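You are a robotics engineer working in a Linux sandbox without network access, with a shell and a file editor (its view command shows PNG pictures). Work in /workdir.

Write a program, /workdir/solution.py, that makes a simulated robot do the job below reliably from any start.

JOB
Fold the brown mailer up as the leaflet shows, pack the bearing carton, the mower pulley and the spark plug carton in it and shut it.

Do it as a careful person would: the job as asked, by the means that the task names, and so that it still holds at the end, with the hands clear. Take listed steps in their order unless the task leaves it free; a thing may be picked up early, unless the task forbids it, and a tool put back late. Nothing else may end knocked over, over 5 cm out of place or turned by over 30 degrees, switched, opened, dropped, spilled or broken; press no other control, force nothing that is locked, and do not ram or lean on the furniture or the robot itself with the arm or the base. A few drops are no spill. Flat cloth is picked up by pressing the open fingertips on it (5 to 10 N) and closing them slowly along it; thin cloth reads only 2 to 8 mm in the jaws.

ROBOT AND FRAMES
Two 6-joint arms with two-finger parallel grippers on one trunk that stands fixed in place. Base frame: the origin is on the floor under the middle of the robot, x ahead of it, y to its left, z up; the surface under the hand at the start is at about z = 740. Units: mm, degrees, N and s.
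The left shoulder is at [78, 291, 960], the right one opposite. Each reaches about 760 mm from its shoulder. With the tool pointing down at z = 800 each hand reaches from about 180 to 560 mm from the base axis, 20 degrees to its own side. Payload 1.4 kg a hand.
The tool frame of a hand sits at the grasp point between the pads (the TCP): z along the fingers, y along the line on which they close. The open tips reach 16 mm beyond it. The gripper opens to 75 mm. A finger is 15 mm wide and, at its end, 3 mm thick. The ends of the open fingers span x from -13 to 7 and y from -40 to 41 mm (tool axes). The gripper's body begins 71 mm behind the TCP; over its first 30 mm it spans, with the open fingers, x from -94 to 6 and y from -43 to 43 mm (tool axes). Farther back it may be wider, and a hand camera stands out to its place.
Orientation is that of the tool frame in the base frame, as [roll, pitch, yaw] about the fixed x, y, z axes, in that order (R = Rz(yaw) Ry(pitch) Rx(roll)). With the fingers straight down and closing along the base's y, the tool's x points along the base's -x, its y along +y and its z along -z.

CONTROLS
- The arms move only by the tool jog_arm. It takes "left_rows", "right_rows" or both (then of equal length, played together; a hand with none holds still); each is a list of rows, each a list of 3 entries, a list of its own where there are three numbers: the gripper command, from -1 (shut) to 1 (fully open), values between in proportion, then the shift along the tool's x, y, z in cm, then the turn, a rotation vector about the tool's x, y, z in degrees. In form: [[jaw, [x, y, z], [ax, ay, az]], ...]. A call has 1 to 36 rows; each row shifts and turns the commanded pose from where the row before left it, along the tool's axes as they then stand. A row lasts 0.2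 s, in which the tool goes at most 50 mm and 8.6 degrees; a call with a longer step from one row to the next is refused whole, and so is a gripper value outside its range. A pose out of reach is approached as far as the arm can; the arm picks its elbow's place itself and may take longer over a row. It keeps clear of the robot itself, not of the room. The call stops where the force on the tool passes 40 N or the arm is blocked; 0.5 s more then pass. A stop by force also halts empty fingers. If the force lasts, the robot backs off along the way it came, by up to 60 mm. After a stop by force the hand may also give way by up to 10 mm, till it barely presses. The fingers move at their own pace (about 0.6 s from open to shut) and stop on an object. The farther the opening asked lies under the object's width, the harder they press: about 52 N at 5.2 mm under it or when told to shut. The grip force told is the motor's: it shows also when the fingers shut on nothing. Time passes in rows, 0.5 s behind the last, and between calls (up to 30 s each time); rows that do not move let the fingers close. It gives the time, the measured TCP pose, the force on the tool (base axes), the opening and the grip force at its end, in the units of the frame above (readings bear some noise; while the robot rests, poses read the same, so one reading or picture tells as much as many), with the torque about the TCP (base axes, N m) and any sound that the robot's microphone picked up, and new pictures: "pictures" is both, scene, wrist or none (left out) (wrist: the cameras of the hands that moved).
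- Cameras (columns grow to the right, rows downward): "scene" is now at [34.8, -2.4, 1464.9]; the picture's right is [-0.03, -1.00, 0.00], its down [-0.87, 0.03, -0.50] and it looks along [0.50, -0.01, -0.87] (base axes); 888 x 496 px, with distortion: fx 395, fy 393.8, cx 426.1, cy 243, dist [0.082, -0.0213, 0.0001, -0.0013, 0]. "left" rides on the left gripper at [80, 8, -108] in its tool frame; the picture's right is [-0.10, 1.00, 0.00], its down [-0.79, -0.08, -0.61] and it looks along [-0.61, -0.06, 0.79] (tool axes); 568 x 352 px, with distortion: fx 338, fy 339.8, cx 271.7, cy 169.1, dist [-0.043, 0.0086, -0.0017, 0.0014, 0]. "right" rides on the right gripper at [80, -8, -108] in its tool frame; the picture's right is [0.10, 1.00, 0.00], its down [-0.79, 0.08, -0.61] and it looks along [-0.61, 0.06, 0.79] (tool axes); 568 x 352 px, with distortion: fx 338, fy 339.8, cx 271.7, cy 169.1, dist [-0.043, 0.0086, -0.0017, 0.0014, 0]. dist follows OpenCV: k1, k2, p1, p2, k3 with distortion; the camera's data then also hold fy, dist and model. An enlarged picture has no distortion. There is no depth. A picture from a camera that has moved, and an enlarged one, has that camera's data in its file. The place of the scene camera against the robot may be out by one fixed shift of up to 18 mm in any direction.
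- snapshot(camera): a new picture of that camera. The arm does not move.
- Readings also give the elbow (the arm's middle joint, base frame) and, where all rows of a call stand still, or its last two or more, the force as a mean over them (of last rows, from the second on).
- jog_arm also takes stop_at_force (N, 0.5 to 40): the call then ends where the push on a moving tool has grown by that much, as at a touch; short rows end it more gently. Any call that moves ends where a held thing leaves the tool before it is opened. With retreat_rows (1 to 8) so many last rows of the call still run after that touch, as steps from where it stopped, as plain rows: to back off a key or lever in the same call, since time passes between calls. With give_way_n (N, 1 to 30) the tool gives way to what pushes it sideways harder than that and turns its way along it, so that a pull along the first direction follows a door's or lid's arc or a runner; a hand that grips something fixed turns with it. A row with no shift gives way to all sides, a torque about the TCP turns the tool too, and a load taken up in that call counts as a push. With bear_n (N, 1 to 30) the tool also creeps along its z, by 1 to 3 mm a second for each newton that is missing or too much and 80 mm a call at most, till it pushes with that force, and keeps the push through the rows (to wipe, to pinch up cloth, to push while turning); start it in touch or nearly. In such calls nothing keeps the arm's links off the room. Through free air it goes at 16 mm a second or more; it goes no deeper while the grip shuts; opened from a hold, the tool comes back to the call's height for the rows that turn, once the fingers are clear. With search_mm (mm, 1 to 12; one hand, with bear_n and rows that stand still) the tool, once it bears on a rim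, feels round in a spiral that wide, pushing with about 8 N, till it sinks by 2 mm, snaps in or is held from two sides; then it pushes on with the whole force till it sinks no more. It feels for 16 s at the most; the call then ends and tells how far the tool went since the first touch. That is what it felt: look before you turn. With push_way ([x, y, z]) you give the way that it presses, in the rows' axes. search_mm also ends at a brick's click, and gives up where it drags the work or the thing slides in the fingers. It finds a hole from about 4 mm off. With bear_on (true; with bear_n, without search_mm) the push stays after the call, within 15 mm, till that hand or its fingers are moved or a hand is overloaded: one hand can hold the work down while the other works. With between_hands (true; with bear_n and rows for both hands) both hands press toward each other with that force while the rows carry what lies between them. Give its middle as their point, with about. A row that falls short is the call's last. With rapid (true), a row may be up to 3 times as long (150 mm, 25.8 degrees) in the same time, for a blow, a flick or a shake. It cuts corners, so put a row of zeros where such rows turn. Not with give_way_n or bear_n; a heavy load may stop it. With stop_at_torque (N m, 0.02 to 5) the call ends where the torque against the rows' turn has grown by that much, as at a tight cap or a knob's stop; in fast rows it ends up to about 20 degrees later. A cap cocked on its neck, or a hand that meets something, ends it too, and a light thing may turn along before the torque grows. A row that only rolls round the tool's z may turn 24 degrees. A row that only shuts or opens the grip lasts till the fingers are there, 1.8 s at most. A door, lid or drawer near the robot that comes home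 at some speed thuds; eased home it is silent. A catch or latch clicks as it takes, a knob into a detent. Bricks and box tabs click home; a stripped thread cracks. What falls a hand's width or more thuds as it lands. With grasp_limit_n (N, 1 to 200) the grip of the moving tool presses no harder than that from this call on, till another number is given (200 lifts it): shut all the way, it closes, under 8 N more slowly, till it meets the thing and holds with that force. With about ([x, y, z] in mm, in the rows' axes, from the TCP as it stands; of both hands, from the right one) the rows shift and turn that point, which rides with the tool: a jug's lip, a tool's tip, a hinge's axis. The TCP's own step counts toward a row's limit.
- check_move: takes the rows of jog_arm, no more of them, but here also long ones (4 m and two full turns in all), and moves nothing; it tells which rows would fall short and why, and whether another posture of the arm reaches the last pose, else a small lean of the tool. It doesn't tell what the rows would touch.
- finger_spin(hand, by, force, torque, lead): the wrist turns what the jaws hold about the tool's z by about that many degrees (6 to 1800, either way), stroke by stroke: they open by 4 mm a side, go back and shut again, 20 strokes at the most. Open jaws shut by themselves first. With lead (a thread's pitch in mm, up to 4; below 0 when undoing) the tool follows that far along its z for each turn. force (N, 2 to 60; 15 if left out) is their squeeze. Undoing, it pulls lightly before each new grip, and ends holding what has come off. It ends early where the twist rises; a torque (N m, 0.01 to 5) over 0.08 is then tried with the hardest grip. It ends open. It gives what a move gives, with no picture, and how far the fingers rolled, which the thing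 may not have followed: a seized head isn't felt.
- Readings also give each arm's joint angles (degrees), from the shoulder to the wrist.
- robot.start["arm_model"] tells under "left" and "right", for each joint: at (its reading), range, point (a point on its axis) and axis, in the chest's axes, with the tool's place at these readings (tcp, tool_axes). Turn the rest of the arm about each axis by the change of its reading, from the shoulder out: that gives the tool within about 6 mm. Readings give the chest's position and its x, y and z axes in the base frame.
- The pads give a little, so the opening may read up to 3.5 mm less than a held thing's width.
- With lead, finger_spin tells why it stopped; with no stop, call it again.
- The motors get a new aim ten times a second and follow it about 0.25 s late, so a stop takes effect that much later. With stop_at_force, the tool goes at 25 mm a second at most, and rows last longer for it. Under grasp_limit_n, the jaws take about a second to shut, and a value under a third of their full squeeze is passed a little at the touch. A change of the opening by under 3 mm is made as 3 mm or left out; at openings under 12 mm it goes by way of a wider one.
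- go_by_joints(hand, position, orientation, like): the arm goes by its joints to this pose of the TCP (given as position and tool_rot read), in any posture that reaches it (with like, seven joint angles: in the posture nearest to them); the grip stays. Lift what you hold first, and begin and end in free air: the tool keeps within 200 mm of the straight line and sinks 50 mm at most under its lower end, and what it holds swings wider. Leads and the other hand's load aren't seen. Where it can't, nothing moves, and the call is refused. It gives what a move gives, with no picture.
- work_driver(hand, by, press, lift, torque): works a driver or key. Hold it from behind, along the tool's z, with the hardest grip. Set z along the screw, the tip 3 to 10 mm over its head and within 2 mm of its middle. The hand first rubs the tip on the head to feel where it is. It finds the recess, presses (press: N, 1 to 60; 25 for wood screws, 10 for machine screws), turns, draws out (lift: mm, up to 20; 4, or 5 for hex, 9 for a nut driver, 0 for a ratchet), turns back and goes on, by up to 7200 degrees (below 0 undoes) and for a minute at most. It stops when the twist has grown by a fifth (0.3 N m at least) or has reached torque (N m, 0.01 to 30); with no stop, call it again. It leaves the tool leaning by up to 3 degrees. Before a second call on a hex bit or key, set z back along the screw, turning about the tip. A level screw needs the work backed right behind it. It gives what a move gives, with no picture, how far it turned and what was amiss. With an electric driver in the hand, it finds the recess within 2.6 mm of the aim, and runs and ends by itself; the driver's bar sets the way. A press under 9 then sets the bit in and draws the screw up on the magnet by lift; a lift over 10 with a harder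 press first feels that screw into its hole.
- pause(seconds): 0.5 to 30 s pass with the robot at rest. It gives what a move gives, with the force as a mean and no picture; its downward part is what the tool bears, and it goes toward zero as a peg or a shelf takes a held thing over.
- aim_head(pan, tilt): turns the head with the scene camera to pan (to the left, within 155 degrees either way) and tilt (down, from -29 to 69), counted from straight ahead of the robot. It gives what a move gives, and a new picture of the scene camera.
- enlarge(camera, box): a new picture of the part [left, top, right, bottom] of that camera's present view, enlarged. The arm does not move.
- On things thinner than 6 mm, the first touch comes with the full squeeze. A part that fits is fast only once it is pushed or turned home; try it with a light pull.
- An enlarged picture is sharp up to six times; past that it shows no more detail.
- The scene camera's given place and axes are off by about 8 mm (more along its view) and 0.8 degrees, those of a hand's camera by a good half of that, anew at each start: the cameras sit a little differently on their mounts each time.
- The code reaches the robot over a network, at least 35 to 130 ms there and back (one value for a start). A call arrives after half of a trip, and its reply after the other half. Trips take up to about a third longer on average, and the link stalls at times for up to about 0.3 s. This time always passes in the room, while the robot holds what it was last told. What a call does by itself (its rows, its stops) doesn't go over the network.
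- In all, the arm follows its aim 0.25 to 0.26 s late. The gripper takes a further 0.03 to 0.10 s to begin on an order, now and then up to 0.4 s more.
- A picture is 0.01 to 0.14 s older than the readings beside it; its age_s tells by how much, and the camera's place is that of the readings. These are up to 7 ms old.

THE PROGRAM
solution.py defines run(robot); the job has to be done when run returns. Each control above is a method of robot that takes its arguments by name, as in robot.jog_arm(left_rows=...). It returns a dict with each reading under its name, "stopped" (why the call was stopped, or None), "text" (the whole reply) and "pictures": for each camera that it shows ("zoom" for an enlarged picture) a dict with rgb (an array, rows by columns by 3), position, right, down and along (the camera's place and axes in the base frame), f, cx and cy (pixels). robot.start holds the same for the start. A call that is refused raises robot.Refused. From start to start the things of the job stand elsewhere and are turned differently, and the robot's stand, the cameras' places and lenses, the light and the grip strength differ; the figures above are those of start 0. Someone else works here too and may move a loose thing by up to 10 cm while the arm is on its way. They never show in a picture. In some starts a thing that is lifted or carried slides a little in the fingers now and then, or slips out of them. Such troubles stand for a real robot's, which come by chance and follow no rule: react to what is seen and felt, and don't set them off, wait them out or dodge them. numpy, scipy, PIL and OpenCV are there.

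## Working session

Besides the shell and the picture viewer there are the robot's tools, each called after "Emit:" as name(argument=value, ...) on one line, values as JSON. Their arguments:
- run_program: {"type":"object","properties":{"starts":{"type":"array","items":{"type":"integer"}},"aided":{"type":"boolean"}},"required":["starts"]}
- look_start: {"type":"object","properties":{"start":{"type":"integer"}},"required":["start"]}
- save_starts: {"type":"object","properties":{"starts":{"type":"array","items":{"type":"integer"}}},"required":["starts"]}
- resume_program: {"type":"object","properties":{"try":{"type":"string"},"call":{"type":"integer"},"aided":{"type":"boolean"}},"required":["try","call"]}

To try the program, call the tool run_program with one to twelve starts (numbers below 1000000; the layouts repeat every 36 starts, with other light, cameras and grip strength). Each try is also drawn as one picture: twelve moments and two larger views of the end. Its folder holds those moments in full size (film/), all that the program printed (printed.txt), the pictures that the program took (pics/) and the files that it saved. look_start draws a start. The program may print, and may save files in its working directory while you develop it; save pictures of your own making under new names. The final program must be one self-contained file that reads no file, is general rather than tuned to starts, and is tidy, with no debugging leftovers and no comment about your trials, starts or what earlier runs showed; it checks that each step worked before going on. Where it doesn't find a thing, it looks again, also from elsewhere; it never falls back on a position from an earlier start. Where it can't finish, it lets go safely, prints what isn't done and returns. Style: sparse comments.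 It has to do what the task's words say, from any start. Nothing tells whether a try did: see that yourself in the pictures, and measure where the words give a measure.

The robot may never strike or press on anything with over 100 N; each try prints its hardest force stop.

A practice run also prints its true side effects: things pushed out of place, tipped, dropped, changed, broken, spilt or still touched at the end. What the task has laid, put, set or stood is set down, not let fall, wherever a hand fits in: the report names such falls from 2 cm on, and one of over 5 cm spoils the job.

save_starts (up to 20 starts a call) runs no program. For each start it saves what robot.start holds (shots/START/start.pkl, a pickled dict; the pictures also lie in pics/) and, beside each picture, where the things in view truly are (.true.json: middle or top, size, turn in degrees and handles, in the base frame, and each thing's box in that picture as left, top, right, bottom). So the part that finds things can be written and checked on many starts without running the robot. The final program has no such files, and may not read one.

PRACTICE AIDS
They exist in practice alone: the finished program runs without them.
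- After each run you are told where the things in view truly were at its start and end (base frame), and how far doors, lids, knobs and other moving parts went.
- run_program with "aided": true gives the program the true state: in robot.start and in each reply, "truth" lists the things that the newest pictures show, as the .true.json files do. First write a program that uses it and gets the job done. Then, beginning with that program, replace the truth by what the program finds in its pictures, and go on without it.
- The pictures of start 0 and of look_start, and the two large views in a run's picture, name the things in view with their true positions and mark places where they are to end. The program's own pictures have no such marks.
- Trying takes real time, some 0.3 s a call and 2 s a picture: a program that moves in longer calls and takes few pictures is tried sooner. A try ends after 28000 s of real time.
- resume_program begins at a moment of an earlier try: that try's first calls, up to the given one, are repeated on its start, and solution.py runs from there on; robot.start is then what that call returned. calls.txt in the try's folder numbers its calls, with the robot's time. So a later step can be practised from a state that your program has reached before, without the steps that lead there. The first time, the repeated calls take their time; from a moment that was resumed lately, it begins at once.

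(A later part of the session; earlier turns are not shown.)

Emit:
run_program(starts=[0,1,2,5,8,11,12,18], aided=true)

```text
start 0: the program ran to its end; ended at 997 s after 665 calls; force stops 0; side effects: none; picture: runs/078_start0/film.png
truly, at the start (base frame, mm): brown mailer middle [388.0, -12.0, 741.0], turned -94.0 degrees; bearing carton middle [376.0, 309.0, 748.0], turned 115.0 degrees; brown mailer inside top [392.0, -12.0, 743.0], turned -94.0 degrees; mower pulley middle [463.0, -324.0, 748.0], turned 122.0 degrees; spark plug carton middle [600.0, 239.0, 749.0], turned 174.0 degrees; brown mailer right front ear middle [280.0, -140.0, 741.0], turned to -0.0 degrees (shut 90.0, open 0.0); brown mailer right outer wall middle [378.0, -154.0, 741.0], turned to 0.0 degrees (shut 90.0, open 0.0); brown mailer right wall top middle [375.0, -190.0, 741.0], turned to 0.0 degrees (shut 90.0, open 0.0); brown mailer left front ear middle [298.0, 129.0, 741.0], turned to -0.0 degrees (shut 90.0, open 0.0); brown mailer right inner wall middle [373.0, -227.0, 741.0], turned to 0.0 degrees (shut 90.0, open 0.0); brown mailer front wall middle [288.0, -5.0, 741.0], turned to 0.0 degrees (shut 90.0, open 0.0); brown mailer left outer wall middle [397.0, 130.0, 741.0], turned to 0.0 degrees (shut 90.0, open 0.0); brown mailer left wall top middle [400.0, 166.0, 741.0], turned to 0.0 degrees (shut 90.0, open 0.0); brown mailer left inner wall middle [403.0, 203.0, 741.0], turned to 0.0 degrees (shut 90.0, open 0.0); brown mailer right back ear middle [477.0, -154.0, 741.0], turned to 0.0 degrees (shut 90.0, open 0.0); brown mailer back wall middle [487.0, -19.0, 741.0], turned to -0.0 degrees (shut 90.0, open 0.0)
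truly, at the end (base frame, mm): brown mailer middle [410.0, -15.0, 741.0], turned -82.0 degrees; bearing carton middle [406.0, 36.0, 751.0], turned 98.0 degrees; mower pulley middle [425.0, -67.0, 751.0], turned -157.0 degrees; brown mailer right wall top middle [424.0, -120.0, 809.0], turned to 86.5 degrees (shut 90.0, open 0.0); brown mailer right front ear middle [388.0, -125.0, 774.0], turned to 89.6 degrees (shut 90.0, open 0.0); brown mailer left wall top middle [397.0, 89.0, 809.0], turned to 84.3 degrees (shut 90.0, open 0.0); brown mailer right outer wall middle [425.0, -123.0, 775.0], turned to 89.6 degrees (shut 90.0, open 0.0); brown mailer right inner wall middle [424.0, -116.0, 776.0], turned to 92.9 degrees (shut 90.0, open 0.0); brown mailer right lid wing middle [422.0, -106.0, 782.0], turned to 103.2 degrees (shut 90.0, open 0.0); brown mailer left outer wall middle [396.0, 92.0, 775.0], turned to 89.6 degrees (shut 90.0, open 0.0); brown mailer left front ear middle [360.0, 84.0, 774.0], turned to 89.6 degrees (shut 90.0, open 0.0); brown mailer left inner wall middle [397.0, 85.0, 776.0], turned to 95.0 degrees (shut 90.0, open 0.0); brown mailer left lid wing middle [398.0, 75.0, 782.0], turned to 103.2 degrees (shut 90.0, open 0.0); brown mailer lid middle [411.0, -15.0, 806.0], turned to 90.9 degrees (shut 90.0, open 0.0); brown mailer front wall middle [344.0, -24.0, 775.0], turned to 89.2 degrees (shut 90.0, open 0.0); brown mailer tuck flap middle [347.0, -24.0, 774.0], turned to 88.7 degrees (shut 90.0, open 0.0)
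truly, parts that move: brown mailer right front ear turns from 90 (shut) to 0 (open) degrees: -0 at the start, -32.8 to 151.1 on the way, 89.6 at the end; brown mailer right outer wall turns from 90 (shut) to 0 (open) degrees: 0 at the start, -9.6 to 90.4 on the way, 89.6 at the end; brown mailer right wall top turns from 90 (shut) to 0 (open) degrees: 0 at the start, -0.1 to 99.2 on the way, 86.5 at the end; brown mailer left front ear turns from 90 (shut) to 0 (open) degrees: -0 at the start, -32 to 151 on the way, 89.6 at the end; brown mailer right inner wall turns from 90 (shut) to 0 (open) degrees: 0 at the start, 0 to 110.6 on the way, 92.9 at the end; brown mailer front wall turns from 90 (shut) to 0 (open) degrees: 0 at the start, -3.2 to 150.1 on the way, 89.2 at the end; brown mailer left outer wall turns from 90 (shut) to 0 (open) degrees: 0 at the start, -1.3 to 90.4 on the way, 89.6 at the end; brown mailer left wall top turns from 90 (shut) to 0 (open) degrees: 0 at the start, -0.1 to 99.8 on the way, 84.3 at the end
DONE

start 1: the program ran to its end; ended at 1037 s after 684 calls; force stops 0; side effects: none; picture: runs/078_start1/film.png
truly, at the start (base frame, mm): brown mailer middle [429.0, 109.0, 741.0], turned 107.0 degrees; bearing carton middle [343.0, 512.0, 748.0], turned -20.0 degrees; brown mailer inside top [425.0, 108.0, 743.0], turned 107.0 degrees; mower pulley middle [234.0, -258.0, 748.0], turned 72.0 degrees; spark plug carton middle [298.0, 371.0, 749.0], turned 16.0 degrees; brown mailer right inner wall middle [365.0, 314.0, 741.0], turned to 0.0 degrees (shut 90.0, open 0.0); brown mailer right wall top middle [376.0, 280.0, 741.0], turned to 0.0 degrees (shut 90.0, open 0.0); brown mailer right outer wall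 middle [387.0, 244.0, 741.0], turned to 0.0 degrees (shut 90.0, open 0.0); brown mailer right back ear middle [294.0, 208.0, 741.0], turned to 0.0 degrees (shut 90.0, open 0.0); brown mailer right front ear middle [483.0, 267.0, 741.0], turned to -0.0 degrees (shut 90.0, open 0.0); brown mailer right lid wing middle [202.0, 166.0, 741.0], turned to 0.0 degrees (shut 90.0, open 0.0); brown mailer back wall middle [333.0, 79.0, 741.0], turned to -0.0 degrees (shut 90.0, open 0.0); brown mailer left lid wing middle [274.0, -67.0, 741.0], turned to 0.0 degrees (shut 90.0, open 0.0); brown mailer front wall middle [524.0, 138.0, 741.0], turned to 0.0 degrees (shut 90.0, open 0.0); brown mailer lid middle [239.0, 50.0, 741.0], turned to -0.0 degrees (shut 90.0, open 0.0); brown mailer left back ear middle [374.0, -49.0, 741.0], turned to 0.0 degrees (shut 90.0, open 0.0)
truly, at the end (base frame, mm): brown mailer middle [386.0, -1.0, 741.0], turned -82.0 degrees; bearing carton middle [382.0, 49.0, 751.0], turned -82.0 degrees; brown mailer right wall top middle [401.0, -105.0, 809.0], turned to 87.9 degrees (shut 90.0, open 0.0); brown mailer left wall top middle [371.0, 103.0, 809.0], turned to 81.6 degrees (shut 90.0, open 0.0); brown mailer right front ear middle [364.0, -110.0, 774.0], turned to 89.6 degrees (shut 90.0, open 0.0); brown mailer right outer wall middle [401.0, -108.0, 775.0], turned to 89.6 degrees (shut 90.0, open 0.0); brown mailer left outer wall middle [370.0, 107.0, 775.0], turned to 89.6 degrees (shut 90.0, open 0.0); brown mailer right inner wall middle [400.0, -101.0, 776.0], turned to 91.5 degrees (shut 90.0, open 0.0); brown mailer left inner wall middle [371.0, 100.0, 776.0], turned to 97.7 degrees (shut 90.0, open 0.0); brown mailer left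 front ear middle [334.0, 98.0, 774.0], turned to 89.6 degrees (shut 90.0, open 0.0); brown mailer right lid wing middle [399.0, -91.0, 782.0], turned to 102.7 degrees (shut 90.0, open 0.0); brown mailer left lid wing middle [373.0, 89.0, 782.0], turned to 103.2 degrees (shut 90.0, open 0.0); brown mailer lid middle [386.0, -1.0, 806.0], turned to 90.9 degrees (shut 90.0, open 0.0); brown mailer front wall middle [320.0, -10.0, 775.0], turned to 89.2 degrees (shut 90.0, open 0.0); brown mailer tuck flap middle [322.0, -10.0, 774.0], turned to 88.7 degrees (shut 90.0, open 0.0); brown mailer back wall middle [451.0, 8.0, 775.0], turned to 91.1 degrees (shut 90.0, open 0.0)
truly, parts that move: brown mailer right inner wall turns from 90 (shut) to 0 (open) degrees: 0 at the start, 0 to 109.3 on the way, 91.5 at the end; brown mailer right wall top turns from 90 (shut) to 0 (open) degrees: 0 at the start, -0.1 to 97.1 on the way, 87.9 at the end; brown mailer right outer wall turns from 90 (shut) to 0 (open) degrees: 0 at the start, -2.6 to 90.4 on the way, 89.6 at the end; brown mailer right back ear turns from 90 (shut) to 0 (open) degrees: 0 at the start, -31.6 to 143.8 on the way, 89.6 at the end; brown mailer right front ear turns from 90 (shut) to 0 (open) degrees: -0 at the start, -33.8 to 151.2 on the way, 89.6 at the end; brown mailer right lid wing turns from 90 (shut) to 0 (open) degrees: 0 at the start, -16.6 to 172 on the way, 102.7 at the end; brown mailer back wall turns from 90 (shut) to 0 (open) degrees: -0 at the start, -1.7 to 127.8 on the way, 91.1 at the end; brown mailer left lid wing turns from 90 (shut) to 0 (open) degrees: 0 at the start, -3.3 to 172 on the way, 103.2 at the end
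DONE

start 2: the program ran to its end; ended at 1026 s after 643 calls; force stops 0; side effects: none; picture: runs/078_start2/film.png
truly, at the start (base frame, mm): brown mailer middle [371.0, -79.0, 741.0], turned -80.0 degrees; bearing carton middle [492.0, 233.0, 748.0], turned -120.0 degrees; brown mailer inside top [375.0, -79.0, 743.0], turned -80.0 degrees; mower pulley middle [397.0, -492.0, 748.0], turned -57.0 degrees; spark plug carton middle [383.0, 245.0, 749.0], turned 13.0 degrees; brown mailer left front ear middle [251.0, 37.0, 741.0], turned to -0.0 degrees (shut 90.0, open 0.0); brown mailer left outer wall middle [347.0, 61.0, 741.0], turned to 0.0 degrees (shut 90.0, open 0.0); brown mailer left wall top middle [341.0, 97.0, 741.0], turned to 0.0 degrees (shut 90.0, open 0.0); brown mailer left inner wall middle [335.0, 133.0, 741.0], turned to 0.0 degrees (shut 90.0, open 0.0); brown mailer right front ear middle [297.0, -229.0, 741.0], turned to -0.0 degrees (shut 90.0, open 0.0); brown mailer front wall middle [273.0, -96.0, 741.0], turned to 0.0 degrees (shut 90.0, open 0.0); brown mailer right outer wall middle [396.0, -219.0, 741.0], turned to 0.0 degrees (shut 90.0, open 0.0); brown mailer right wall top middle [402.0, -256.0, 741.0], turned to 0.0 degrees (shut 90.0, open 0.0); brown mailer left back ear middle [446.0, 70.0, 741.0], turned to 0.0 degrees (shut 90.0, open 0.0); brown mailer right inner wall middle [408.0, -291.0, 741.0], turned to 0.0 degrees (shut 90.0, open 0.0); brown mailer right back ear middle [492.0, -195.0, 741.0], turned to 0.0 degrees (shut 90.0, open 0.0)
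truly, at the end (base frame, mm): brown mailer middle [404.0, -6.0, 741.0], turned -76.0 degrees; bearing carton middle [396.0, 47.0, 751.0], turned -166.0 degrees; mower pulley middle [418.0, -59.0, 751.0], turned 45.0 degrees; brown mailer left wall top middle [378.0, 96.0, 809.0], turned to 84.8 degrees (shut 90.0, open 0.0); brown mailer right wall top middle [429.0, -108.0, 809.0], turned to 85.3 degrees (shut 90.0, open 0.0); brown mailer right front ear middle [394.0, -117.0, 774.0], turned to 89.6 degrees (shut 90.0, open 0.0); brown mailer left outer wall middle [378.0, 99.0, 775.0], turned to 89.6 degrees (shut 90.0, open 0.0); brown mailer right outer wall middle [430.0, -111.0, 775.0], turned to 89.6 degrees (shut 90.0, open 0.0); brown mailer right lid wing middle [423.0, -95.0, 790.0], turned to 103.1 degrees (shut 90.0, open 0.0); brown mailer left inner wall middle [379.0, 92.0, 776.0], turned to 94.6 degrees (shut 90.0, open 0.0); brown mailer right inner wall middle [428.0, -104.0, 776.0], turned to 94.1 degrees (shut 90.0, open 0.0); brown mailer left lid wing middle [379.0, 80.0, 791.0], turned to 106.6 degrees (shut 90.0, open 0.0); brown mailer left front ear middle [343.0, 87.0, 774.0], turned to 89.6 degrees (shut 90.0, open 0.0); brown mailer tuck flap middle [342.0, -21.0, 791.0], turned to 95.5 degrees (shut 90.0, open 0.0); brown mailer front wall middle [339.0, -22.0, 775.0], turned to 89.4 degrees (shut 90.0, open 0.0); brown mailer lid middle [405.0, -6.0, 815.0], turned to 83.5 degrees (shut 90.0, open 0.0)
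truly, parts that move: brown mailer left front ear turns from 90 (shut) to 0 (open) degrees: -0 at the start, -32.5 to 150.7 on the way, 89.6 at the end; brown mailer left outer wall turns from 90 (shut) to 0 (open) degrees: 0 at the start, -3.1 to 90.4 on the way, 89.6 at the end; brown mailer left wall top turns from 90 (shut) to 0 (open) degrees: 0 at the start, -0.1 to 99.5 on the way, 84.8 at the end; brown mailer left inner wall turns from 90 (shut) to 0 (open) degrees: 0 at the start, 0 to 110.3 on the way, 94.6 at the end; brown mailer right front ear turns from 90 (shut) to 0 (open) degrees: -0 at the start, -34.2 to 150.9 on the way, 89.6 at the end; brown mailer front wall turns from 90 (shut) to 0 (open) degrees: 0 at the start, -2.1 to 150.4 on the way, 89.4 at the end; brown mailer right outer wall turns from 90 (shut) to 0 (open) degrees: 0 at the start, -2.5 to 90.4 on the way, 89.6 at the end; brown mailer right wall top turns from 90 (shut) to 0 (open) degrees: 0 at the start, -0.1 to 99.5 on the way, 85.3 at the end
DONE

start 5: the program ran to its end; ended at 1009 s after 653 calls; force stops 0; side effects: none; picture: runs/078_start5/film.png
truly, at the start (base frame, mm): brown mailer middle [304.0, -58.0, 741.0], turned -114.0 degrees; bearing carton middle [290.0, 401.0, 748.0], turned 100.0 degrees; brown mailer inside top [308.0, -60.0, 743.0], turned -114.0 degrees; mower pulley middle [356.0, -369.0, 748.0], turned -23.0 degrees; spark plug carton middle [357.0, 273.0, 749.0], turned -131.0 degrees; brown mailer left inner wall middle [392.0, 138.0, 741.0], turned to 0.0 degrees (shut 90.0, open 0.0); brown mailer left wall top middle [377.0, 105.0, 741.0], turned to 0.0 degrees (shut 90.0, open 0.0); brown mailer left outer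 wall middle [362.0, 71.0, 741.0], turned to 0.0 degrees (shut 90.0, open 0.0); brown mailer left front ear middle [269.0, 105.0, 741.0], turned to -0.0 degrees (shut 90.0, open 0.0); brown mailer left back ear middle [449.0, 25.0, 741.0], turned to 0.0 degrees (shut 90.0, open 0.0); brown mailer front wall middle [213.0, -18.0, 741.0], turned to 0.0 degrees (shut 90.0, open 0.0); brown mailer right outer wall middle [246.0, -188.0, 741.0], turned to 0.0 degrees (shut 90.0, open 0.0); brown mailer right wall top middle [231.0, -222.0, 741.0], turned to 0.0 degrees (shut 90.0, open 0.0); brown mailer back wall middle [396.0, -99.0, 741.0], turned to -0.0 degrees (shut 90.0, open 0.0); brown mailer right back ear middle [339.0, -222.0, 741.0], turned to 0.0 degrees (shut 90.0, open 0.0); brown mailer right inner wall middle [217.0, -255.0, 741.0], turned to 0.0 degrees (shut 90.0, open 0.0)
truly, at the end (base frame, mm): brown mailer middle [389.0, 2.0, 741.0], turned -77.0 degrees; bearing carton middle [385.0, 51.0, 751.0], turned 12.0 degrees; brown mailer right wall top middle [413.0, -100.0, 809.0], turned to 88.1 degrees (shut 90.0, open 0.0); brown mailer right front ear middle [377.0, -108.0, 774.0], turned to 89.6 degrees (shut 90.0, open 0.0); brown mailer left wall top middle [366.0, 105.0, 809.0], turned to 85.5 degrees (shut 90.0, open 0.0); brown mailer right outer wall middle [414.0, -103.0, 775.0], turned to 89.6 degrees (shut 90.0, open 0.0); brown mailer right inner wall middle [412.0, -96.0, 776.0], turned to 91.3 degrees (shut 90.0, open 0.0); brown mailer right lid wing middle [410.0, -87.0, 782.0], turned to 103.1 degrees (shut 90.0, open 0.0); brown mailer left outer wall middle [365.0, 108.0, 775.0], turned to 89.6 degrees (shut 90.0, open 0.0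); brown mailer left inner wall middle [367.0, 101.0, 776.0], turned to 93.9 degrees (shut 90.0, open 0.0); brown mailer left front ear middle [330.0, 97.0, 774.0], turned to 89.6 degrees (shut 90.0, open 0.0); brown mailer left lid wing middle [369.0, 91.0, 782.0], turned to 103.2 degrees (shut 90.0, open 0.0); brown mailer lid middle [390.0, 2.0, 806.0], turned to 90.9 degrees (shut 90.0, open 0.0); brown mailer front wall middle [324.0, -13.0, 775.0], turned to 89.2 degrees (shut 90.0, open 0.0); brown mailer tuck flap middle [327.0, -12.0, 774.0], turned to 88.7 degrees (shut 90.0, open 0.0); brown mailer back wall middle [454.0, 17.0, 775.0], turned to 91.1 degrees (shut 90.0, open 0.0)
truly, parts that move: brown mailer left inner wall turns from 90 (shut) to 0 (open) degrees: 0 at the start, 0 to 110.3 on the way, 93.9 at the end; brown mailer left wall top turns from 90 (shut) to 0 (open) degrees: 0 at the start, -0.1 to 99.8 on the way, 85.5 at the end; brown mailer left outer wall turns from 90 (shut) to 0 (open) degrees: 0 at the start, -0.9 to 90.4 on the way, 89.6 at the end; brown mailer left front ear turns from 90 (shut) to 0 (open) degrees: -0 at the start, -31.5 to 151.1 on the way, 89.6 at the end; brown mailer left back ear turns from 90 (shut) to 0 (open) degrees: 0 at the start, -32.7 to 146.3 on the way, 89.6 at the end; brown mailer front wall turns from 90 (shut) to 0 (open) degrees: 0 at the start, -1.6 to 150.4 on the way, 89.2 at the end; brown mailer right outer wall turns from 90 (shut) to 0 (open) degrees: 0 at the start, -2.1 to 90.4 on the way, 89.6 at the end; brown mailer right wall top turns from 90 (shut) to 0 (open) degrees: 0 at the start, -0.1 to 99.4 on the way, 88.1 at the end
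DONE

start 8: the program ran to its end; ended at 1012 s after 672 calls; force stops 0; side effects: none; picture: runs/078_start8/film.png
truly, at the start (base frame, mm): brown mailer middle [392.0, 139.0, 741.0], turned -142.0 degrees; bearing carton middle [384.0, 350.0, 748.0], turned -32.0 degrees; brown mailer inside top [395.0, 136.0, 743.0], turned -142.0 degrees; mower pulley middle [324.0, -265.0, 748.0], turned 59.0 degrees; spark plug carton middle [574.0, 395.0, 749.0], turned -29.0 degrees; brown mailer right wall top middle [252.0, 28.0, 741.0], turned to 0.0 degrees (shut 90.0, open 0.0); brown mailer right outer wall middle [281.0, 51.0, 741.0], turned to 0.0 degrees (shut 90.0, open 0.0); brown mailer right inner wall middle [224.0, 5.0, 741.0], turned to 0.0 degrees (shut 90.0, open 0.0); brown mailer right back ear middle [348.0, -22.0, 741.0], turned to 0.0 degrees (shut 90.0, open 0.0); brown mailer front wall middle [330.0, 217.0, 741.0], turned to 0.0 degrees (shut 90.0, open 0.0); brown mailer left front ear middle [437.0, 300.0, 741.0], turned to -0.0 degrees (shut 90.0, open 0.0); brown mailer right front ear middle [225.0, 133.0, 741.0], turned to -0.0 degrees (shut 90.0, open 0.0); brown mailer right lid wing middle [421.0, -93.0, 741.0], turned to 0.0 degrees (shut 90.0, open 0.0); brown mailer back wall middle [455.0, 60.0, 741.0], turned to -0.0 degrees (shut 90.0, open 0.0); brown mailer left outer wall middle [504.0, 227.0, 741.0], turned to 0.0 degrees (shut 90.0, open 0.0); brown mailer left wall top middle [533.0, 250.0, 741.0], turned to 0.0 degrees (shut 90.0, open 0.0)
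truly, at the end (base frame, mm): brown mailer middle [394.0, -9.0, 741.0], turned -84.0 degrees; bearing carton middle [392.0, 45.0, 751.0], turned -84.0 degrees; brown mailer right wall top middle [405.0, -113.0, 809.0], turned to 88.6 degrees (shut 90.0, open 0.0); brown mailer left wall top middle [382.0, 96.0, 809.0], turned to 85.8 degrees (shut 90.0, open 0.0); brown mailer right front ear middle [368.0, -117.0, 774.0], turned to 89.6 degrees (shut 90.0, open 0.0); brown mailer right outer wall middle [405.0, -117.0, 775.0], turned to 89.6 degrees (shut 90.0, open 0.0); brown mailer right inner wall middle [404.0, -109.0, 776.0], turned to 90.7 degrees (shut 90.0, open 0.0); brown mailer left outer wall middle [382.0, 99.0, 775.0], turned to 89.6 degrees (shut 90.0, open 0.0); brown mailer right lid wing middle [403.0, -99.0, 782.0], turned to 103.1 degrees (shut 90.0, open 0.0); brown mailer left front ear middle [346.0, 92.0, 774.0], turned to 89.6 degrees (shut 90.0, open 0.0); brown mailer left inner wall middle [383.0, 92.0, 776.0], turned to 93.6 degrees (shut 90.0, open 0.0); brown mailer left lid wing middle [384.0, 82.0, 782.0], turned to 103.2 degrees (shut 90.0, open 0.0); brown mailer lid middle [394.0, -9.0, 806.0], turned to 90.9 degrees (shut 90.0, open 0.0); brown mailer front wall middle [327.0, -16.0, 775.0], turned to 89.2 degrees (shut 90.0, open 0.0); brown mailer tuck flap middle [330.0, -15.0, 774.0], turned to 88.7 degrees (shut 90.0, open 0.0); brown mailer back wall middle [459.0, -2.0, 775.0], turned to 91.1 degrees (shut 90.0, open 0.0)
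truly, parts that move: brown mailer right wall top turns from 90 (shut) to 0 (open) degrees: 0 at the start, -0.1 to 99.3 on the way, 88.6 at the end; brown mailer right outer wall turns from 90 (shut) to 0 (open) degrees: 0 at the start, -0.2 to 90.4 on the way, 89.6 at the end; brown mailer right inner wall turns from 90 (shut) to 0 (open) degrees: 0 at the start, 0 to 109.5 on the way, 90.7 at the end; brown mailer right back ear turns from 90 (shut) to 0 (open) degrees: 0 at the start, -32.1 to 147.5 on the way, 89.6 at the end; brown mailer front wall turns from 90 (shut) to 0 (open) degrees: 0 at the start, -3 to 150.6 on the way, 89.2 at the end; brown mailer left front ear turns from 90 (shut) to 0 (open) degrees: -0 at the start, -33.7 to 151.2 on the way, 89.6 at the end; brown mailer right front ear turns from 90 (shut) to 0 (open) degrees: -0 at the start, -33.3 to 150.6 on the way, 89.6 at the end; brown mailer right lid wing turns from 90 (shut) to 0 (open) degrees: 0 at the start, -1.7 to 172 on the way, 103.1 at the end
DONE

start 11: the program ran to its end; ended at 1002 s after 654 calls; force stops 0; side effects: none; picture: runs/078_start11/film.png
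truly, at the start (base frame, mm): brown mailer middle [361.0, -31.0, 741.0], turned -75.0 degrees; bearing carton middle [323.0, 301.0, 748.0], turned 91.0 degrees; brown mailer inside top [365.0, -30.0, 743.0], turned -75.0 degrees; mower pulley middle [471.0, -490.0, 748.0], turned 11.0 degrees; spark plug carton middle [646.0, 334.0, 749.0], turned -9.0 degrees; brown mailer left wall top middle [314.0, 141.0, 741.0], turned to 0.0 degrees (shut 90.0, open 0.0); brown mailer left inner wall middle [304.0, 176.0, 741.0], turned to 0.0 degrees (shut 90.0, open 0.0); brown mailer left outer wall middle [323.0, 106.0, 741.0], turned to 0.0 degrees (shut 90.0, open 0.0); brown mailer front wall middle [265.0, -58.0, 741.0], turned to 0.0 degrees (shut 90.0, open 0.0); brown mailer left back ear middle [421.0, 125.0, 741.0], turned to 0.0 degrees (shut 90.0, open 0.0); brown mailer right front ear middle [302.0, -187.0, 741.0], turned to -0.0 degrees (shut 90.0, open 0.0); brown mailer right outer wall middle [399.0, -168.0, 741.0], turned to 0.0 degrees (shut 90.0, open 0.0); brown mailer right wall top middle [409.0, -204.0, 741.0], turned to 0.0 degrees (shut 90.0, open 0.0); brown mailer left front ear middle [230.0, 73.0, 741.0], turned to -0.0 degrees (shut 90.0, open 0.0); brown mailer left lid wing middle [521.0, 140.0, 741.0], turned to 0.0 degrees (shut 90.0, open 0.0); brown mailer back wall middle [458.0, -5.0, 741.0], turned to -0.0 degrees (shut 90.0, open 0.0)
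truly, at the end (base frame, mm): brown mailer middle [405.0, -19.0, 741.0], turned -84.0 degrees; bearing carton middle [405.0, 32.0, 751.0], turned 6.0 degrees; brown mailer right wall top middle [417.0, -124.0, 809.0], turned to 86.2 degrees (shut 90.0, open 0.0); brown mailer right front ear middle [380.0, -128.0, 774.0], turned to 89.6 degrees (shut 90.0, open 0.0); brown mailer right outer wall middle [417.0, -127.0, 775.0], turned to 89.6 degrees (shut 90.0, open 0.0); brown mailer right inner wall middle [416.0, -120.0, 776.0], turned to 93.1 degrees (shut 90.0, open 0.0); brown mailer right lid wing middle [415.0, -110.0, 782.0], turned to 102.8 degrees (shut 90.0, open 0.0); brown mailer left wall top middle [394.0, 85.0, 809.0], turned to 85.7 degrees (shut 90.0, open 0.0); brown mailer left outer wall middle [394.0, 89.0, 775.0], turned to 89.6 degrees (shut 90.0, open 0.0); brown mailer left front ear middle [357.0, 81.0, 774.0], turned to 89.6 degrees (shut 90.0, open 0.0); brown mailer left inner wall middle [395.0, 82.0, 776.0], turned to 93.7 degrees (shut 90.0, open 0.0); brown mailer left lid wing middle [396.0, 72.0, 782.0], turned to 103.2 degrees (shut 90.0, open 0.0); brown mailer lid middle [406.0, -19.0, 806.0], turned to 90.9 degrees (shut 90.0, open 0.0); brown mailer front wall middle [339.0, -26.0, 775.0], turned to 89.2 degrees (shut 90.0, open 0.0); brown mailer tuck flap middle [342.0, -26.0, 774.0], turned to 88.7 degrees (shut 90.0, open 0.0); brown mailer back wall middle [471.0, -12.0, 775.0], turned to 91.1 degrees (shut 90.0, open 0.0)
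truly, parts that move: brown mailer left wall top turns from 90 (shut) to 0 (open) degrees: 0 at the start, -0.1 to 99.5 on the way, 85.7 at the end; brown mailer left inner wall turns from 90 (shut) to 0 (open) degrees: 0 at the start, 0 to 107.5 on the way, 93.7 at the end; brown mailer left outer wall turns from 90 (shut) to 0 (open) degrees: 0 at the start, -2.3 to 90.4 on the way, 89.6 at the end; brown mailer front wall turns from 90 (shut) to 0 (open) degrees: 0 at the start, -3.4 to 150.5 on the way, 89.2 at the end; brown mailer left back ear turns from 90 (shut) to 0 (open) degrees: 0 at the start, -32.7 to 146 on the way, 89.6 at the end; brown mailer right front ear turns from 90 (shut) to 0 (open) degrees: -0 at the start, -34.5 to 151.1 on the way, 89.6 at the end; brown mailer right outer wall turns from 90 (shut) to 0 (open) degrees: 0 at the start, -0.3 to 90.4 on the way, 89.6 at the end; brown mailer right wall top turns from 90 (shut) to 0 (open) degrees: 0 at the start, -0.1 to 99.4 on the way, 86.2 at the end
DONE

start 12: the program ran to its end; ended at 1105 s after 728 calls; force stops 0; side effects: none; picture: runs/078_start12/film.png
truly, at the start (base frame, mm): brown mailer middle [451.0, -38.0, 741.0], turned -122.0 degrees; bearing carton middle [418.0, 362.0, 748.0], turned -17.0 degrees; brown mailer inside top [454.0, -40.0, 743.0], turned -122.0 degrees; mower pulley middle [528.0, -384.0, 748.0], turned -104.0 degrees; spark plug carton middle [711.0, 186.0, 749.0], turned 78.0 degrees; brown mailer right outer wall middle [376.0, -159.0, 741.0], turned to 0.0 degrees (shut 90.0, open 0.0); brown mailer right wall top middle [357.0, -190.0, 741.0], turned to 0.0 degrees (shut 90.0, open 0.0); brown mailer right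 inner wall middle [338.0, -221.0, 741.0], turned to 0.0 degrees (shut 90.0, open 0.0); brown mailer right front ear middle [296.0, -101.0, 741.0], turned to -0.0 degrees (shut 90.0, open 0.0); brown mailer right back ear middle [464.0, -205.0, 741.0], turned to 0.0 degrees (shut 90.0, open 0.0); brown mailer front wall middle [366.0, 15.0, 741.0], turned to 0.0 degrees (shut 90.0, open 0.0); brown mailer back wall middle [536.0, -91.0, 741.0], turned to -0.0 degrees (shut 90.0, open 0.0); brown mailer right lid wing middle [556.0, -247.0, 741.0], turned to 0.0 degrees (shut 90.0, open 0.0); brown mailer left front ear middle [438.0, 129.0, 741.0], turned to -0.0 degrees (shut 90.0, open 0.0); brown mailer lid middle [620.0, -142.0, 741.0], turned to -0.0 degrees (shut 90.0, open 0.0); brown mailer left outer wall middle [526.0, 83.0, 741.0], turned to 0.0 degrees (shut 90.0, open 0.0)
truly, at the end (base frame, mm): brown mailer middle [405.0, -9.0, 741.0], turned -83.0 degrees; bearing carton middle [404.0, 43.0, 751.0], turned -83.0 degrees; brown mailer left wall top middle [392.0, 95.0, 809.0], turned to 82.1 degrees (shut 90.0, open 0.0); brown mailer right wall top middle [418.0, -114.0, 809.0], turned to 87.1 degrees (shut 90.0, open 0.0); brown mailer right front ear middle [382.0, -118.0, 774.0], turned to 89.6 degrees (shut 90.0, open 0.0); brown mailer left outer wall middle [392.0, 98.0, 775.0], turned to 89.6 degrees (shut 90.0, open 0.0); brown mailer left front ear middle [356.0, 90.0, 774.0], turned to 89.6 degrees (shut 90.0, open 0.0); brown mailer left inner wall middle [393.0, 91.0, 776.0], turned to 97.2 degrees (shut 90.0, open 0.0); brown mailer right outer wall middle [419.0, -117.0, 775.0], turned to 89.6 degrees (shut 90.0, open 0.0); brown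 mailer left lid wing middle [394.0, 81.0, 782.0], turned to 103.2 degrees (shut 90.0, open 0.0); brown mailer right inner wall middle [418.0, -110.0, 776.0], turned to 92.2 degrees (shut 90.0, open 0.0); brown mailer right lid wing middle [417.0, -100.0, 782.0], turned to 102.8 degrees (shut 90.0, open 0.0); brown mailer lid middle [406.0, -9.0, 806.0], turned to 90.9 degrees (shut 90.0, open 0.0); brown mailer front wall middle [339.0, -18.0, 775.0], turned to 89.2 degrees (shut 90.0, open 0.0); brown mailer tuck flap middle [342.0, -17.0, 774.0], turned to 88.7 degrees (shut 90.0, open 0.0); brown mailer back wall middle [471.0, -1.0, 775.0], turned to 91.1 degrees (shut 90.0, open 0.0)
truly, parts that move: brown mailer right outer wall turns from 90 (shut) to 0 (open) degrees: 0 at the start, -3.1 to 90.4 on the way, 89.6 at the end; brown mailer right wall top turns from 90 (shut) to 0 (open) degrees: 0 at the start, -0.5 to 99.4 on the way, 87.1 at the end; brown mailer right inner wall turns from 90 (shut) to 0 (open) degrees: 0 at the start, -0.3 to 108.9 on the way, 92.2 at the end; brown mailer right front ear turns from 90 (shut) to 0 (open) degrees: -0 at the start, -35.6 to 150.6 on the way, 89.6 at the end; brown mailer right back ear turns from 90 (shut) to 0 (open) degrees: 0 at the start, -33.2 to 143.9 on the way, 90 at the end; brown mailer front wall turns from 90 (shut) to 0 (open) degrees: 0 at the start, -3.3 to 150.4 on the way, 89.2 at the end; brown mailer back wall turns from 90 (shut) to 0 (open) degrees: -0 at the start, -0 to 150.5 on the way, 91.1 at the end; brown mailer right lid wing turns from 90 (shut) to 0 (open) degrees: 0 at the start, -25.5 to 172 on the way, 102.8 at the end
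DONE

start 18: the program ran to its end; ended at 1076 s after 687 calls; force stops 1, the hardest at 40 N; side effects: none; picture: runs/078_start18/film.png
truly, at the start (base frame, mm): brown mailer middle [395.0, 31.0, 741.0], turned -106.0 degrees; bearing carton middle [647.0, 210.0, 748.0], turned -154.0 degrees; brown mailer inside top [399.0, 30.0, 743.0], turned -106.0 degrees; mower pulley middle [505.0, -436.0, 748.0], turned 0.0 degrees; spark plug carton middle [398.0, 374.0, 749.0], turned 93.0 degrees; brown mailer right outer wall middle [357.0, -106.0, 741.0], turned to 0.0 degrees (shut 90.0, open 0.0); brown mailer right front ear middle [264.0, -73.0, 741.0], turned to -0.0 degrees (shut 90.0, open 0.0); brown mailer left front ear middle [336.0, 187.0, 741.0], turned to -0.0 degrees (shut 90.0, open 0.0); brown mailer right wall top middle [347.0, -142.0, 741.0], turned to 0.0 degrees (shut 90.0, open 0.0); brown mailer left wall top middle [443.0, 203.0, 741.0], turned to 0.0 degrees (shut 90.0, open 0.0); brown mailer left outer wall middle [433.0, 168.0, 741.0], turned to 0.0 degrees (shut 90.0, open 0.0); brown mailer left inner wall middle [453.0, 238.0, 741.0], turned to 0.0 degrees (shut 90.0, open 0.0); brown mailer right inner wall middle [338.0, -177.0, 741.0], turned to 0.0 degrees (shut 90.0, open 0.0); brown mailer right back ear middle [454.0, -126.0, 741.0], turned to 0.0 degrees (shut 90.0, open 0.0); brown mailer front wall middle [299.0, 57.0, 741.0], turned to 0.0 degrees (shut 90.0, open 0.0); brown mailer left back ear middle [527.0, 134.0, 741.0], turned to 0.0 degrees (shut 90.0, open 0.0)
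truly, at the end (base frame, mm): brown mailer middle [386.0, 6.0, 741.0], turned -78.0 degrees; bearing carton middle [380.0, 57.0, 751.0], turned -169.0 degrees; mower pulley middle [397.0, -51.0, 751.0], turned 99.0 degrees; brown mailer left wall top middle [364.0, 109.0, 809.0], turned to 87.7 degrees (shut 90.0, open 0.0); brown mailer right wall top middle [408.0, -97.0, 809.0], turned to 89.2 degrees (shut 90.0, open 0.0); brown mailer right front ear middle [372.0, -105.0, 774.0], turned to 89.6 degrees (shut 90.0, open 0.0); brown mailer left outer wall middle [364.0, 112.0, 775.0], turned to 89.6 degrees (shut 90.0, open 0.0); brown mailer left lid wing middle [364.0, 94.0, 791.0], turned to 103.2 degrees (shut 90.0, open 0.0); brown mailer right outer wall middle [408.0, -101.0, 775.0], turned to 89.6 degrees (shut 90.0, open 0.0); brown mailer left inner wall middle [365.0, 105.0, 776.0], turned to 91.7 degrees (shut 90.0, open 0.0); brown mailer right lid wing middle [402.0, -84.0, 791.0], turned to 103.5 degrees (shut 90.0, open 0.0); brown mailer left front ear middle [328.0, 101.0, 774.0], turned to 89.6 degrees (shut 90.0, open 0.0); brown mailer right inner wall middle [407.0, -94.0, 776.0], turned to 90.2 degrees (shut 90.0, open 0.0); brown mailer right back ear middle [443.0, -90.0, 773.0], turned to 89.6 degrees (shut 90.0, open 0.0); brown mailer tuck flap middle [324.0, -7.0, 793.0], turned to 96.1 degrees (shut 90.0, open 0.0); brown mailer lid middle [387.0, 6.0, 816.0], turned to 82.6 degrees (shut 90.0, open 0.0)
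truly, parts that move: brown mailer right outer wall turns from 90 (shut) to 0 (open) degrees: 0 at the start, -1.7 to 90.4 on the way, 89.6 at the end; brown mailer right front ear turns from 90 (shut) to 0 (open) degrees: -0 at the start, -34.1 to 151.8 on the way, 89.6 at the end; brown mailer left front ear turns from 90 (shut) to 0 (open) degrees: -0 at the start, -31.4 to 151.5 on the way, 89.6 at the end; brown mailer right wall top turns from 90 (shut) to 0 (open) degrees: 0 at the start, -0.1 to 99.2 on the way, 89.2 at the end; brown mailer left wall top turns from 90 (shut) to 0 (open) degrees: 0 at the start, -0.1 to 99.6 on the way, 87.7 at the end; brown mailer left outer wall turns from 90 (shut) to 0 (open) degrees: 0 at the start, -3.2 to 90.4 on the way, 89.6 at the end; brown mailer left inner wall turns from 90 (shut) to 0 (open) degrees: 0 at the start, 0 to 108.8 on the way, 91.7 at the end; brown mailer right inner wall turns from 90 (shut) to 0 (open) degrees: 0 at the start, 0 to 110 on the way, 90.2 at the end
DONE
```

```bash
cd /workdir; cp -r src src_078; for s in 2 18; do echo "=== $s"; sed -n '/== the left side/,$p' runs/078_start$s/log.txt | grep -v '^  s[ap]' | cut -c1-170; done; grep -H '  items' runs/078_start*/log.txt | awk -F: '{a[$1]=a[$1] "|" $2} END{for(k in a){n=split(a[k],b,"|");print k,b[n-1],"->",b[n]}}'
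```

```text
=== 2
== the left side #474 755s (0,0,0,0/0)
  eye s -2,3 0.78 0.93
got #483 767s (0,0,0,0/0) L[-478,6,6 e1,-1,1 w29]
over #490 775s (0,0,0,0/0) L[0,-3,90 e0,1,0 w29]
down #494 778s (0,0,0,0/0) L[1,-1,10 e1,2,3 w29]
  items spark 2,0,12 bearing -476,152,8 mower 486,-13,8
  eye b 1,3 0.68 1.00
got #511 799s (0,0,0,0/0) L[-479,151,11 e0,1,6 w54]
over #517 808s (0,0,0,0/0) L[-58,3,89 e0,0,0 w54]
down #521 812s (0,0,0,0/0) L[-53,4,17 e-7,0,10 w54] front=89
  items spark 2,0,12 bearing -55,8,11 mower 486,-13,8
  eye m 1,-1 0.79 1.00
got #536 831s (0,0,0,0/0) R[486,-14,3 e2,-2,-2 w54]
over #543 840s (0,0,0,0/0) R[58,4,89 e0,0,-1 w53]
down #547 844s (0,0,0,0/0) R[50,4,9 e4,0,2 w53]
  items spark 2,0,12 bearing -55,8,11 mower 51,6,11
== packing #554 853s (0,0,0,0/0)
lid #561 863s (1,1,0,0/0) L[-83,68,112 e1,0,-1 w2]
flap #570 875s (0,0,0,0/0) L[-84,70,111 e5,4,14 w2] R[41,82,212 e1,-1,-5 w2] lid=-5
turned #572 881s (1,1,1,0/0) L[-84,70,111 e5,4,14 w2] R[44,64,200 e4,2,5 w3] tuck=94
== the flap #581 904s (1,0,0,-1/0) lid=1 tuck=52
wings #589 914s (0,1,0,0/0) L[-120,67,127 e2,1,-3 w2] R[122,67,128 e0,1,-2 w2] lw=-3
turned #591 920s (-2,5,1,1/0) L[-98,40,130 e-4,0,0 w2] R[91,44,131 e-3,4,1 w2] lw=97 rw=99
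== the wings #596 936s (0,6,0,0/0) lw=54 rw=56
beside #601 944s (0,1,0,-1/0) L[-155,63,145 e1,0,0 w58] R[157,63,144 e1,0,0 w58]
squeezed #604 957s (-2,-2,0,0/0) L[-58,60,145 e4,-3,10 w8] R[60,61,136 e-2,-3,1 w7] lw=172 rw=172
free #609 971s (-2,2,0,-1/0) L[-58,16,128 e8,-1,23 w8] lid=36 rw=103
ridge #615 979s (0,1,0,-1/0) L[-55,-1,113 e5,1,15 w8] R[17,-56,171 e0,0,0 w75] back=91 lid=52
bent #617 984s (1,0,1,13/0) L[-48,-21,110 e-6,42,18 w8] R[24,-11,121 e15,-37,-25 w75] lid=55 tuck=115
lowered #619 987s (1,3,0,11/0) L[-49,-27,92 e-4,50,28 w8] R[23,-14,93 e20,-43,-35 w75] lid=69
in #621 990s (1,3,1,11/0) L[-51,-20,92 e9,-8,16 w8] R[23,-61,135 e-1,0,-1 w75] tuck=103
on #628 1000s (0,1,1,0/0) L[-55,-11,92 e8,-10,16 w8] R[37,19,85 e-14,14,33 w0]
out #630 1005s (0,1,0,0/0) L[-141,-1,100 e2,-1,-3 w16] R[38,16,76 e-13,11,23 w0] lw=103 lid=81 tuck=98
held #632 1006s (0,1,0,0/0) R[39,17,74 e-15,18,37 w0]
pressed #638 1019s (0,1,0,0/0) L[-39,-44,76 e46,20,52 w0] R[39,16,72 e-16,17,36 w0] lid=84
== shutting the lid #642 1025s (0,1,0,0/0) lw=107
final {'ri': 94, 'rt': 85, 'rfe': 90, 'ro': 90, 'rbe': 90, 'li': 95, 'front': 89, 'lt': 85, 'lo': 90, 'rw': 103, 'lfe': 90, 'lbe': 90, 'lw': 107, 'back': 91, 'lid': 84, '
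  items spark 3,-4,12 bearing -53,5,11 mower 55,1,11
=== 18
== the left side #517 811s (0,4,0,1/0)
  eye s -1,6 0.84 0.93
got #528 826s (0,4,0,1/0) L[-481,109,6 e-1,-1,1 w29]
over #535 837s (0,4,0,1/0) L[1,-1,90 e1,2,1 w29]
down #539 840s (0,3,0,1/0) L[1,-2,10 e1,1,3 w29]
  items spark -1,-10,12 bearing -478,-27,8 mower 443,105,8
  eye b 4,0 0.70 0.83
got #554 858s (0,3,0,1/0) L[-479,-27,5 e-1,0,0 w54]
over #561 867s (0,3,0,1/0) L[-57,4,91 e1,0,1 w54]
down #565 870s (0,3,0,1/0) L[-49,7,11 e-3,3,4 w54]
  items spark -1,-10,12 bearing -52,7,11 mower 443,105,8
  eye m 0,-3 0.76 0.98
got #580 889s (0,3,0,1/0) R[445,111,5 e3,0,1 w53]
over #586 898s (0,3,0,1/0) R[59,3,90 e1,0,0 w53]
down #590 902s (0,4,0,1/0) R[55,4,13 e9,0,6 w53]
  items spark -1,-10,12 bearing -52,7,11 mower 58,2,11
== packing #597 910s (0,4,0,1/0)
lid #605 921s (0,4,0,0/0) L[-84,72,116 e0,0,3 w2]
flap #614 933s (0,3,0,1/0) L[-85,76,115 e5,5,19 w2] R[41,90,214 e1,-1,-2 w2] lid=-6
turned #616 938s (-1,5,1,1/0) L[-86,77,115 e4,6,19 w2] R[42,69,199 e2,0,4 w2] tuck=95
== the flap #625 961s (0,5,0,1/0) lid=1 tuck=52
wings #633 970s (1,2,0,1/0) L[-122,69,128 e0,0,-2 w2] R[123,69,129 e1,0,-1 w2] lw=-4
turned #635 976s (-3,6,1,2/0) L[-96,42,128 e-2,-1,-2 w2] R[90,45,132 e-4,2,2 w2] lw=96 rw=99
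== the wings #640 992s (-2,6,0,2/0) lw=54 rw=56
beside #645 1000s (0,3,0,1/0) L[-155,68,144 e1,0,-1 w58] R[157,69,145 e1,1,0 w58]
squeezed #648 1008s (-2,2,0,1/0) L[-59,65,142 e3,-3,7 w8] R[61,67,140 e-1,-2,5 w7] lw=172 rw=172
free #653 1022s (-3,4,0,2/0) L[-59,22,125 e7,0,17 w8] back=91 lid=33 rw=103
ridge #659 1030s (-1,1,0,1/0) L[-56,5,108 e4,2,13 w8] R[17,-56,174 e0,0,0 w75] lid=51
bent #661 1035s (1,0,0,8/0) L[-53,-9,103 e-10,48,13 w8] R[20,-12,122 e10,-38,-25 w75] lid=54 tuck=115
 >> stopped in row 10 (left hand): the force on the tool passed its limit at 40 N (the readings are from after the stop)
lowered #663 1038s (3,4,0,8/0) L[-51,-9,86 e-1,1,1 w8] R[22,-25,84 e-1,5,4 w75] lid=71 tuck=101
in #665 1040s (3,3,0,8/0) L[-52,-11,86 e8,-5,12 w8] R[20,-45,144 e-4,15,6 w75]
on #672 1051s (0,1,0,0/0) L[-56,-6,86 e7,-6,11 w8] R[37,19,86 e-15,13,31 w0]
out #674 1055s (-3,0,0,0/0) L[-144,-7,97 e-1,-4,-4 w17] R[38,18,82 e-14,13,27 w0] lw=103 lid=74
held #676 1057s (-3,0,0,0/0) R[37,16,74 e-19,18,37 w0] lid=82
pressed #682 1069s (0,1,0,1/0) L[-39,-41,80 e43,24,54 w0] R[41,17,73 e-18,18,36 w0] tuck=96
== shutting the lid #686 1075s (0,1,0,1/0)
final {'ri': 90, 'li': 92, 'lfe': 90, 'lt': 88, 'rt': 89, 'lo': 90, 'ro': 90, 'rbe': 90, 'rfe': 90, 'rw': 104, 'lbe': 90, 'front': 89, 'back': 91, 'lw': 103, 'lid': 83, '
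  items spark 3,-12,12 bearing -51,5,11 mower 58,-1,11
runs/078_start2/log.txt   items spark 2,0,12 bearing -55,8,11 mower 51,6,11 ->   items spark 3,-4,12 bearing -53,5,11 mower 55,1,11
runs/078_start1/log.txt   items spark -2,0,12 bearing -50,5,11 mower 46,4,11 ->   items spark -3,-2,13 bearing -50,3,11 mower 46,2,11
runs/078_start12/log.txt   items spark 2,8,12 bearing -52,7,11 mower 53,8,11 ->   items spark 2,6,12 bearing -52,5,11 mower 53,6,11
runs/078_start0/log.txt   items spark 2,-9,12 bearing -52,3,11 mower 53,10,11 ->   items spark 2,-9,12 bearing -51,3,11 mower 54,8,11
runs/078_start8/log.txt   items spark 2,-1,12 bearing -53,7,11 mower 50,6,11 ->   items spark -2,0,12 bearing -54,4,11 mower 48,3,11
runs/078_start11/log.txt   items spark 5,-1,12 bearing -50,6,11 mower 48,5,11 ->   items spark 4,-1,12 bearing -51,5,11 mower 48,3,11
runs/078_start18/log.txt   items spark -1,-10,12 bearing -52,7,11 mower 58,2,11 ->   items spark 3,-12,12 bearing -51,5,11 mower 58,-1,11
runs/078_start5/log.txt   items spark 3,-5,12 bearing -49,9,11 mower 51,4,11 ->   items spark 3,-9,12 bearing -49,7,11 mower 53,0,11
```

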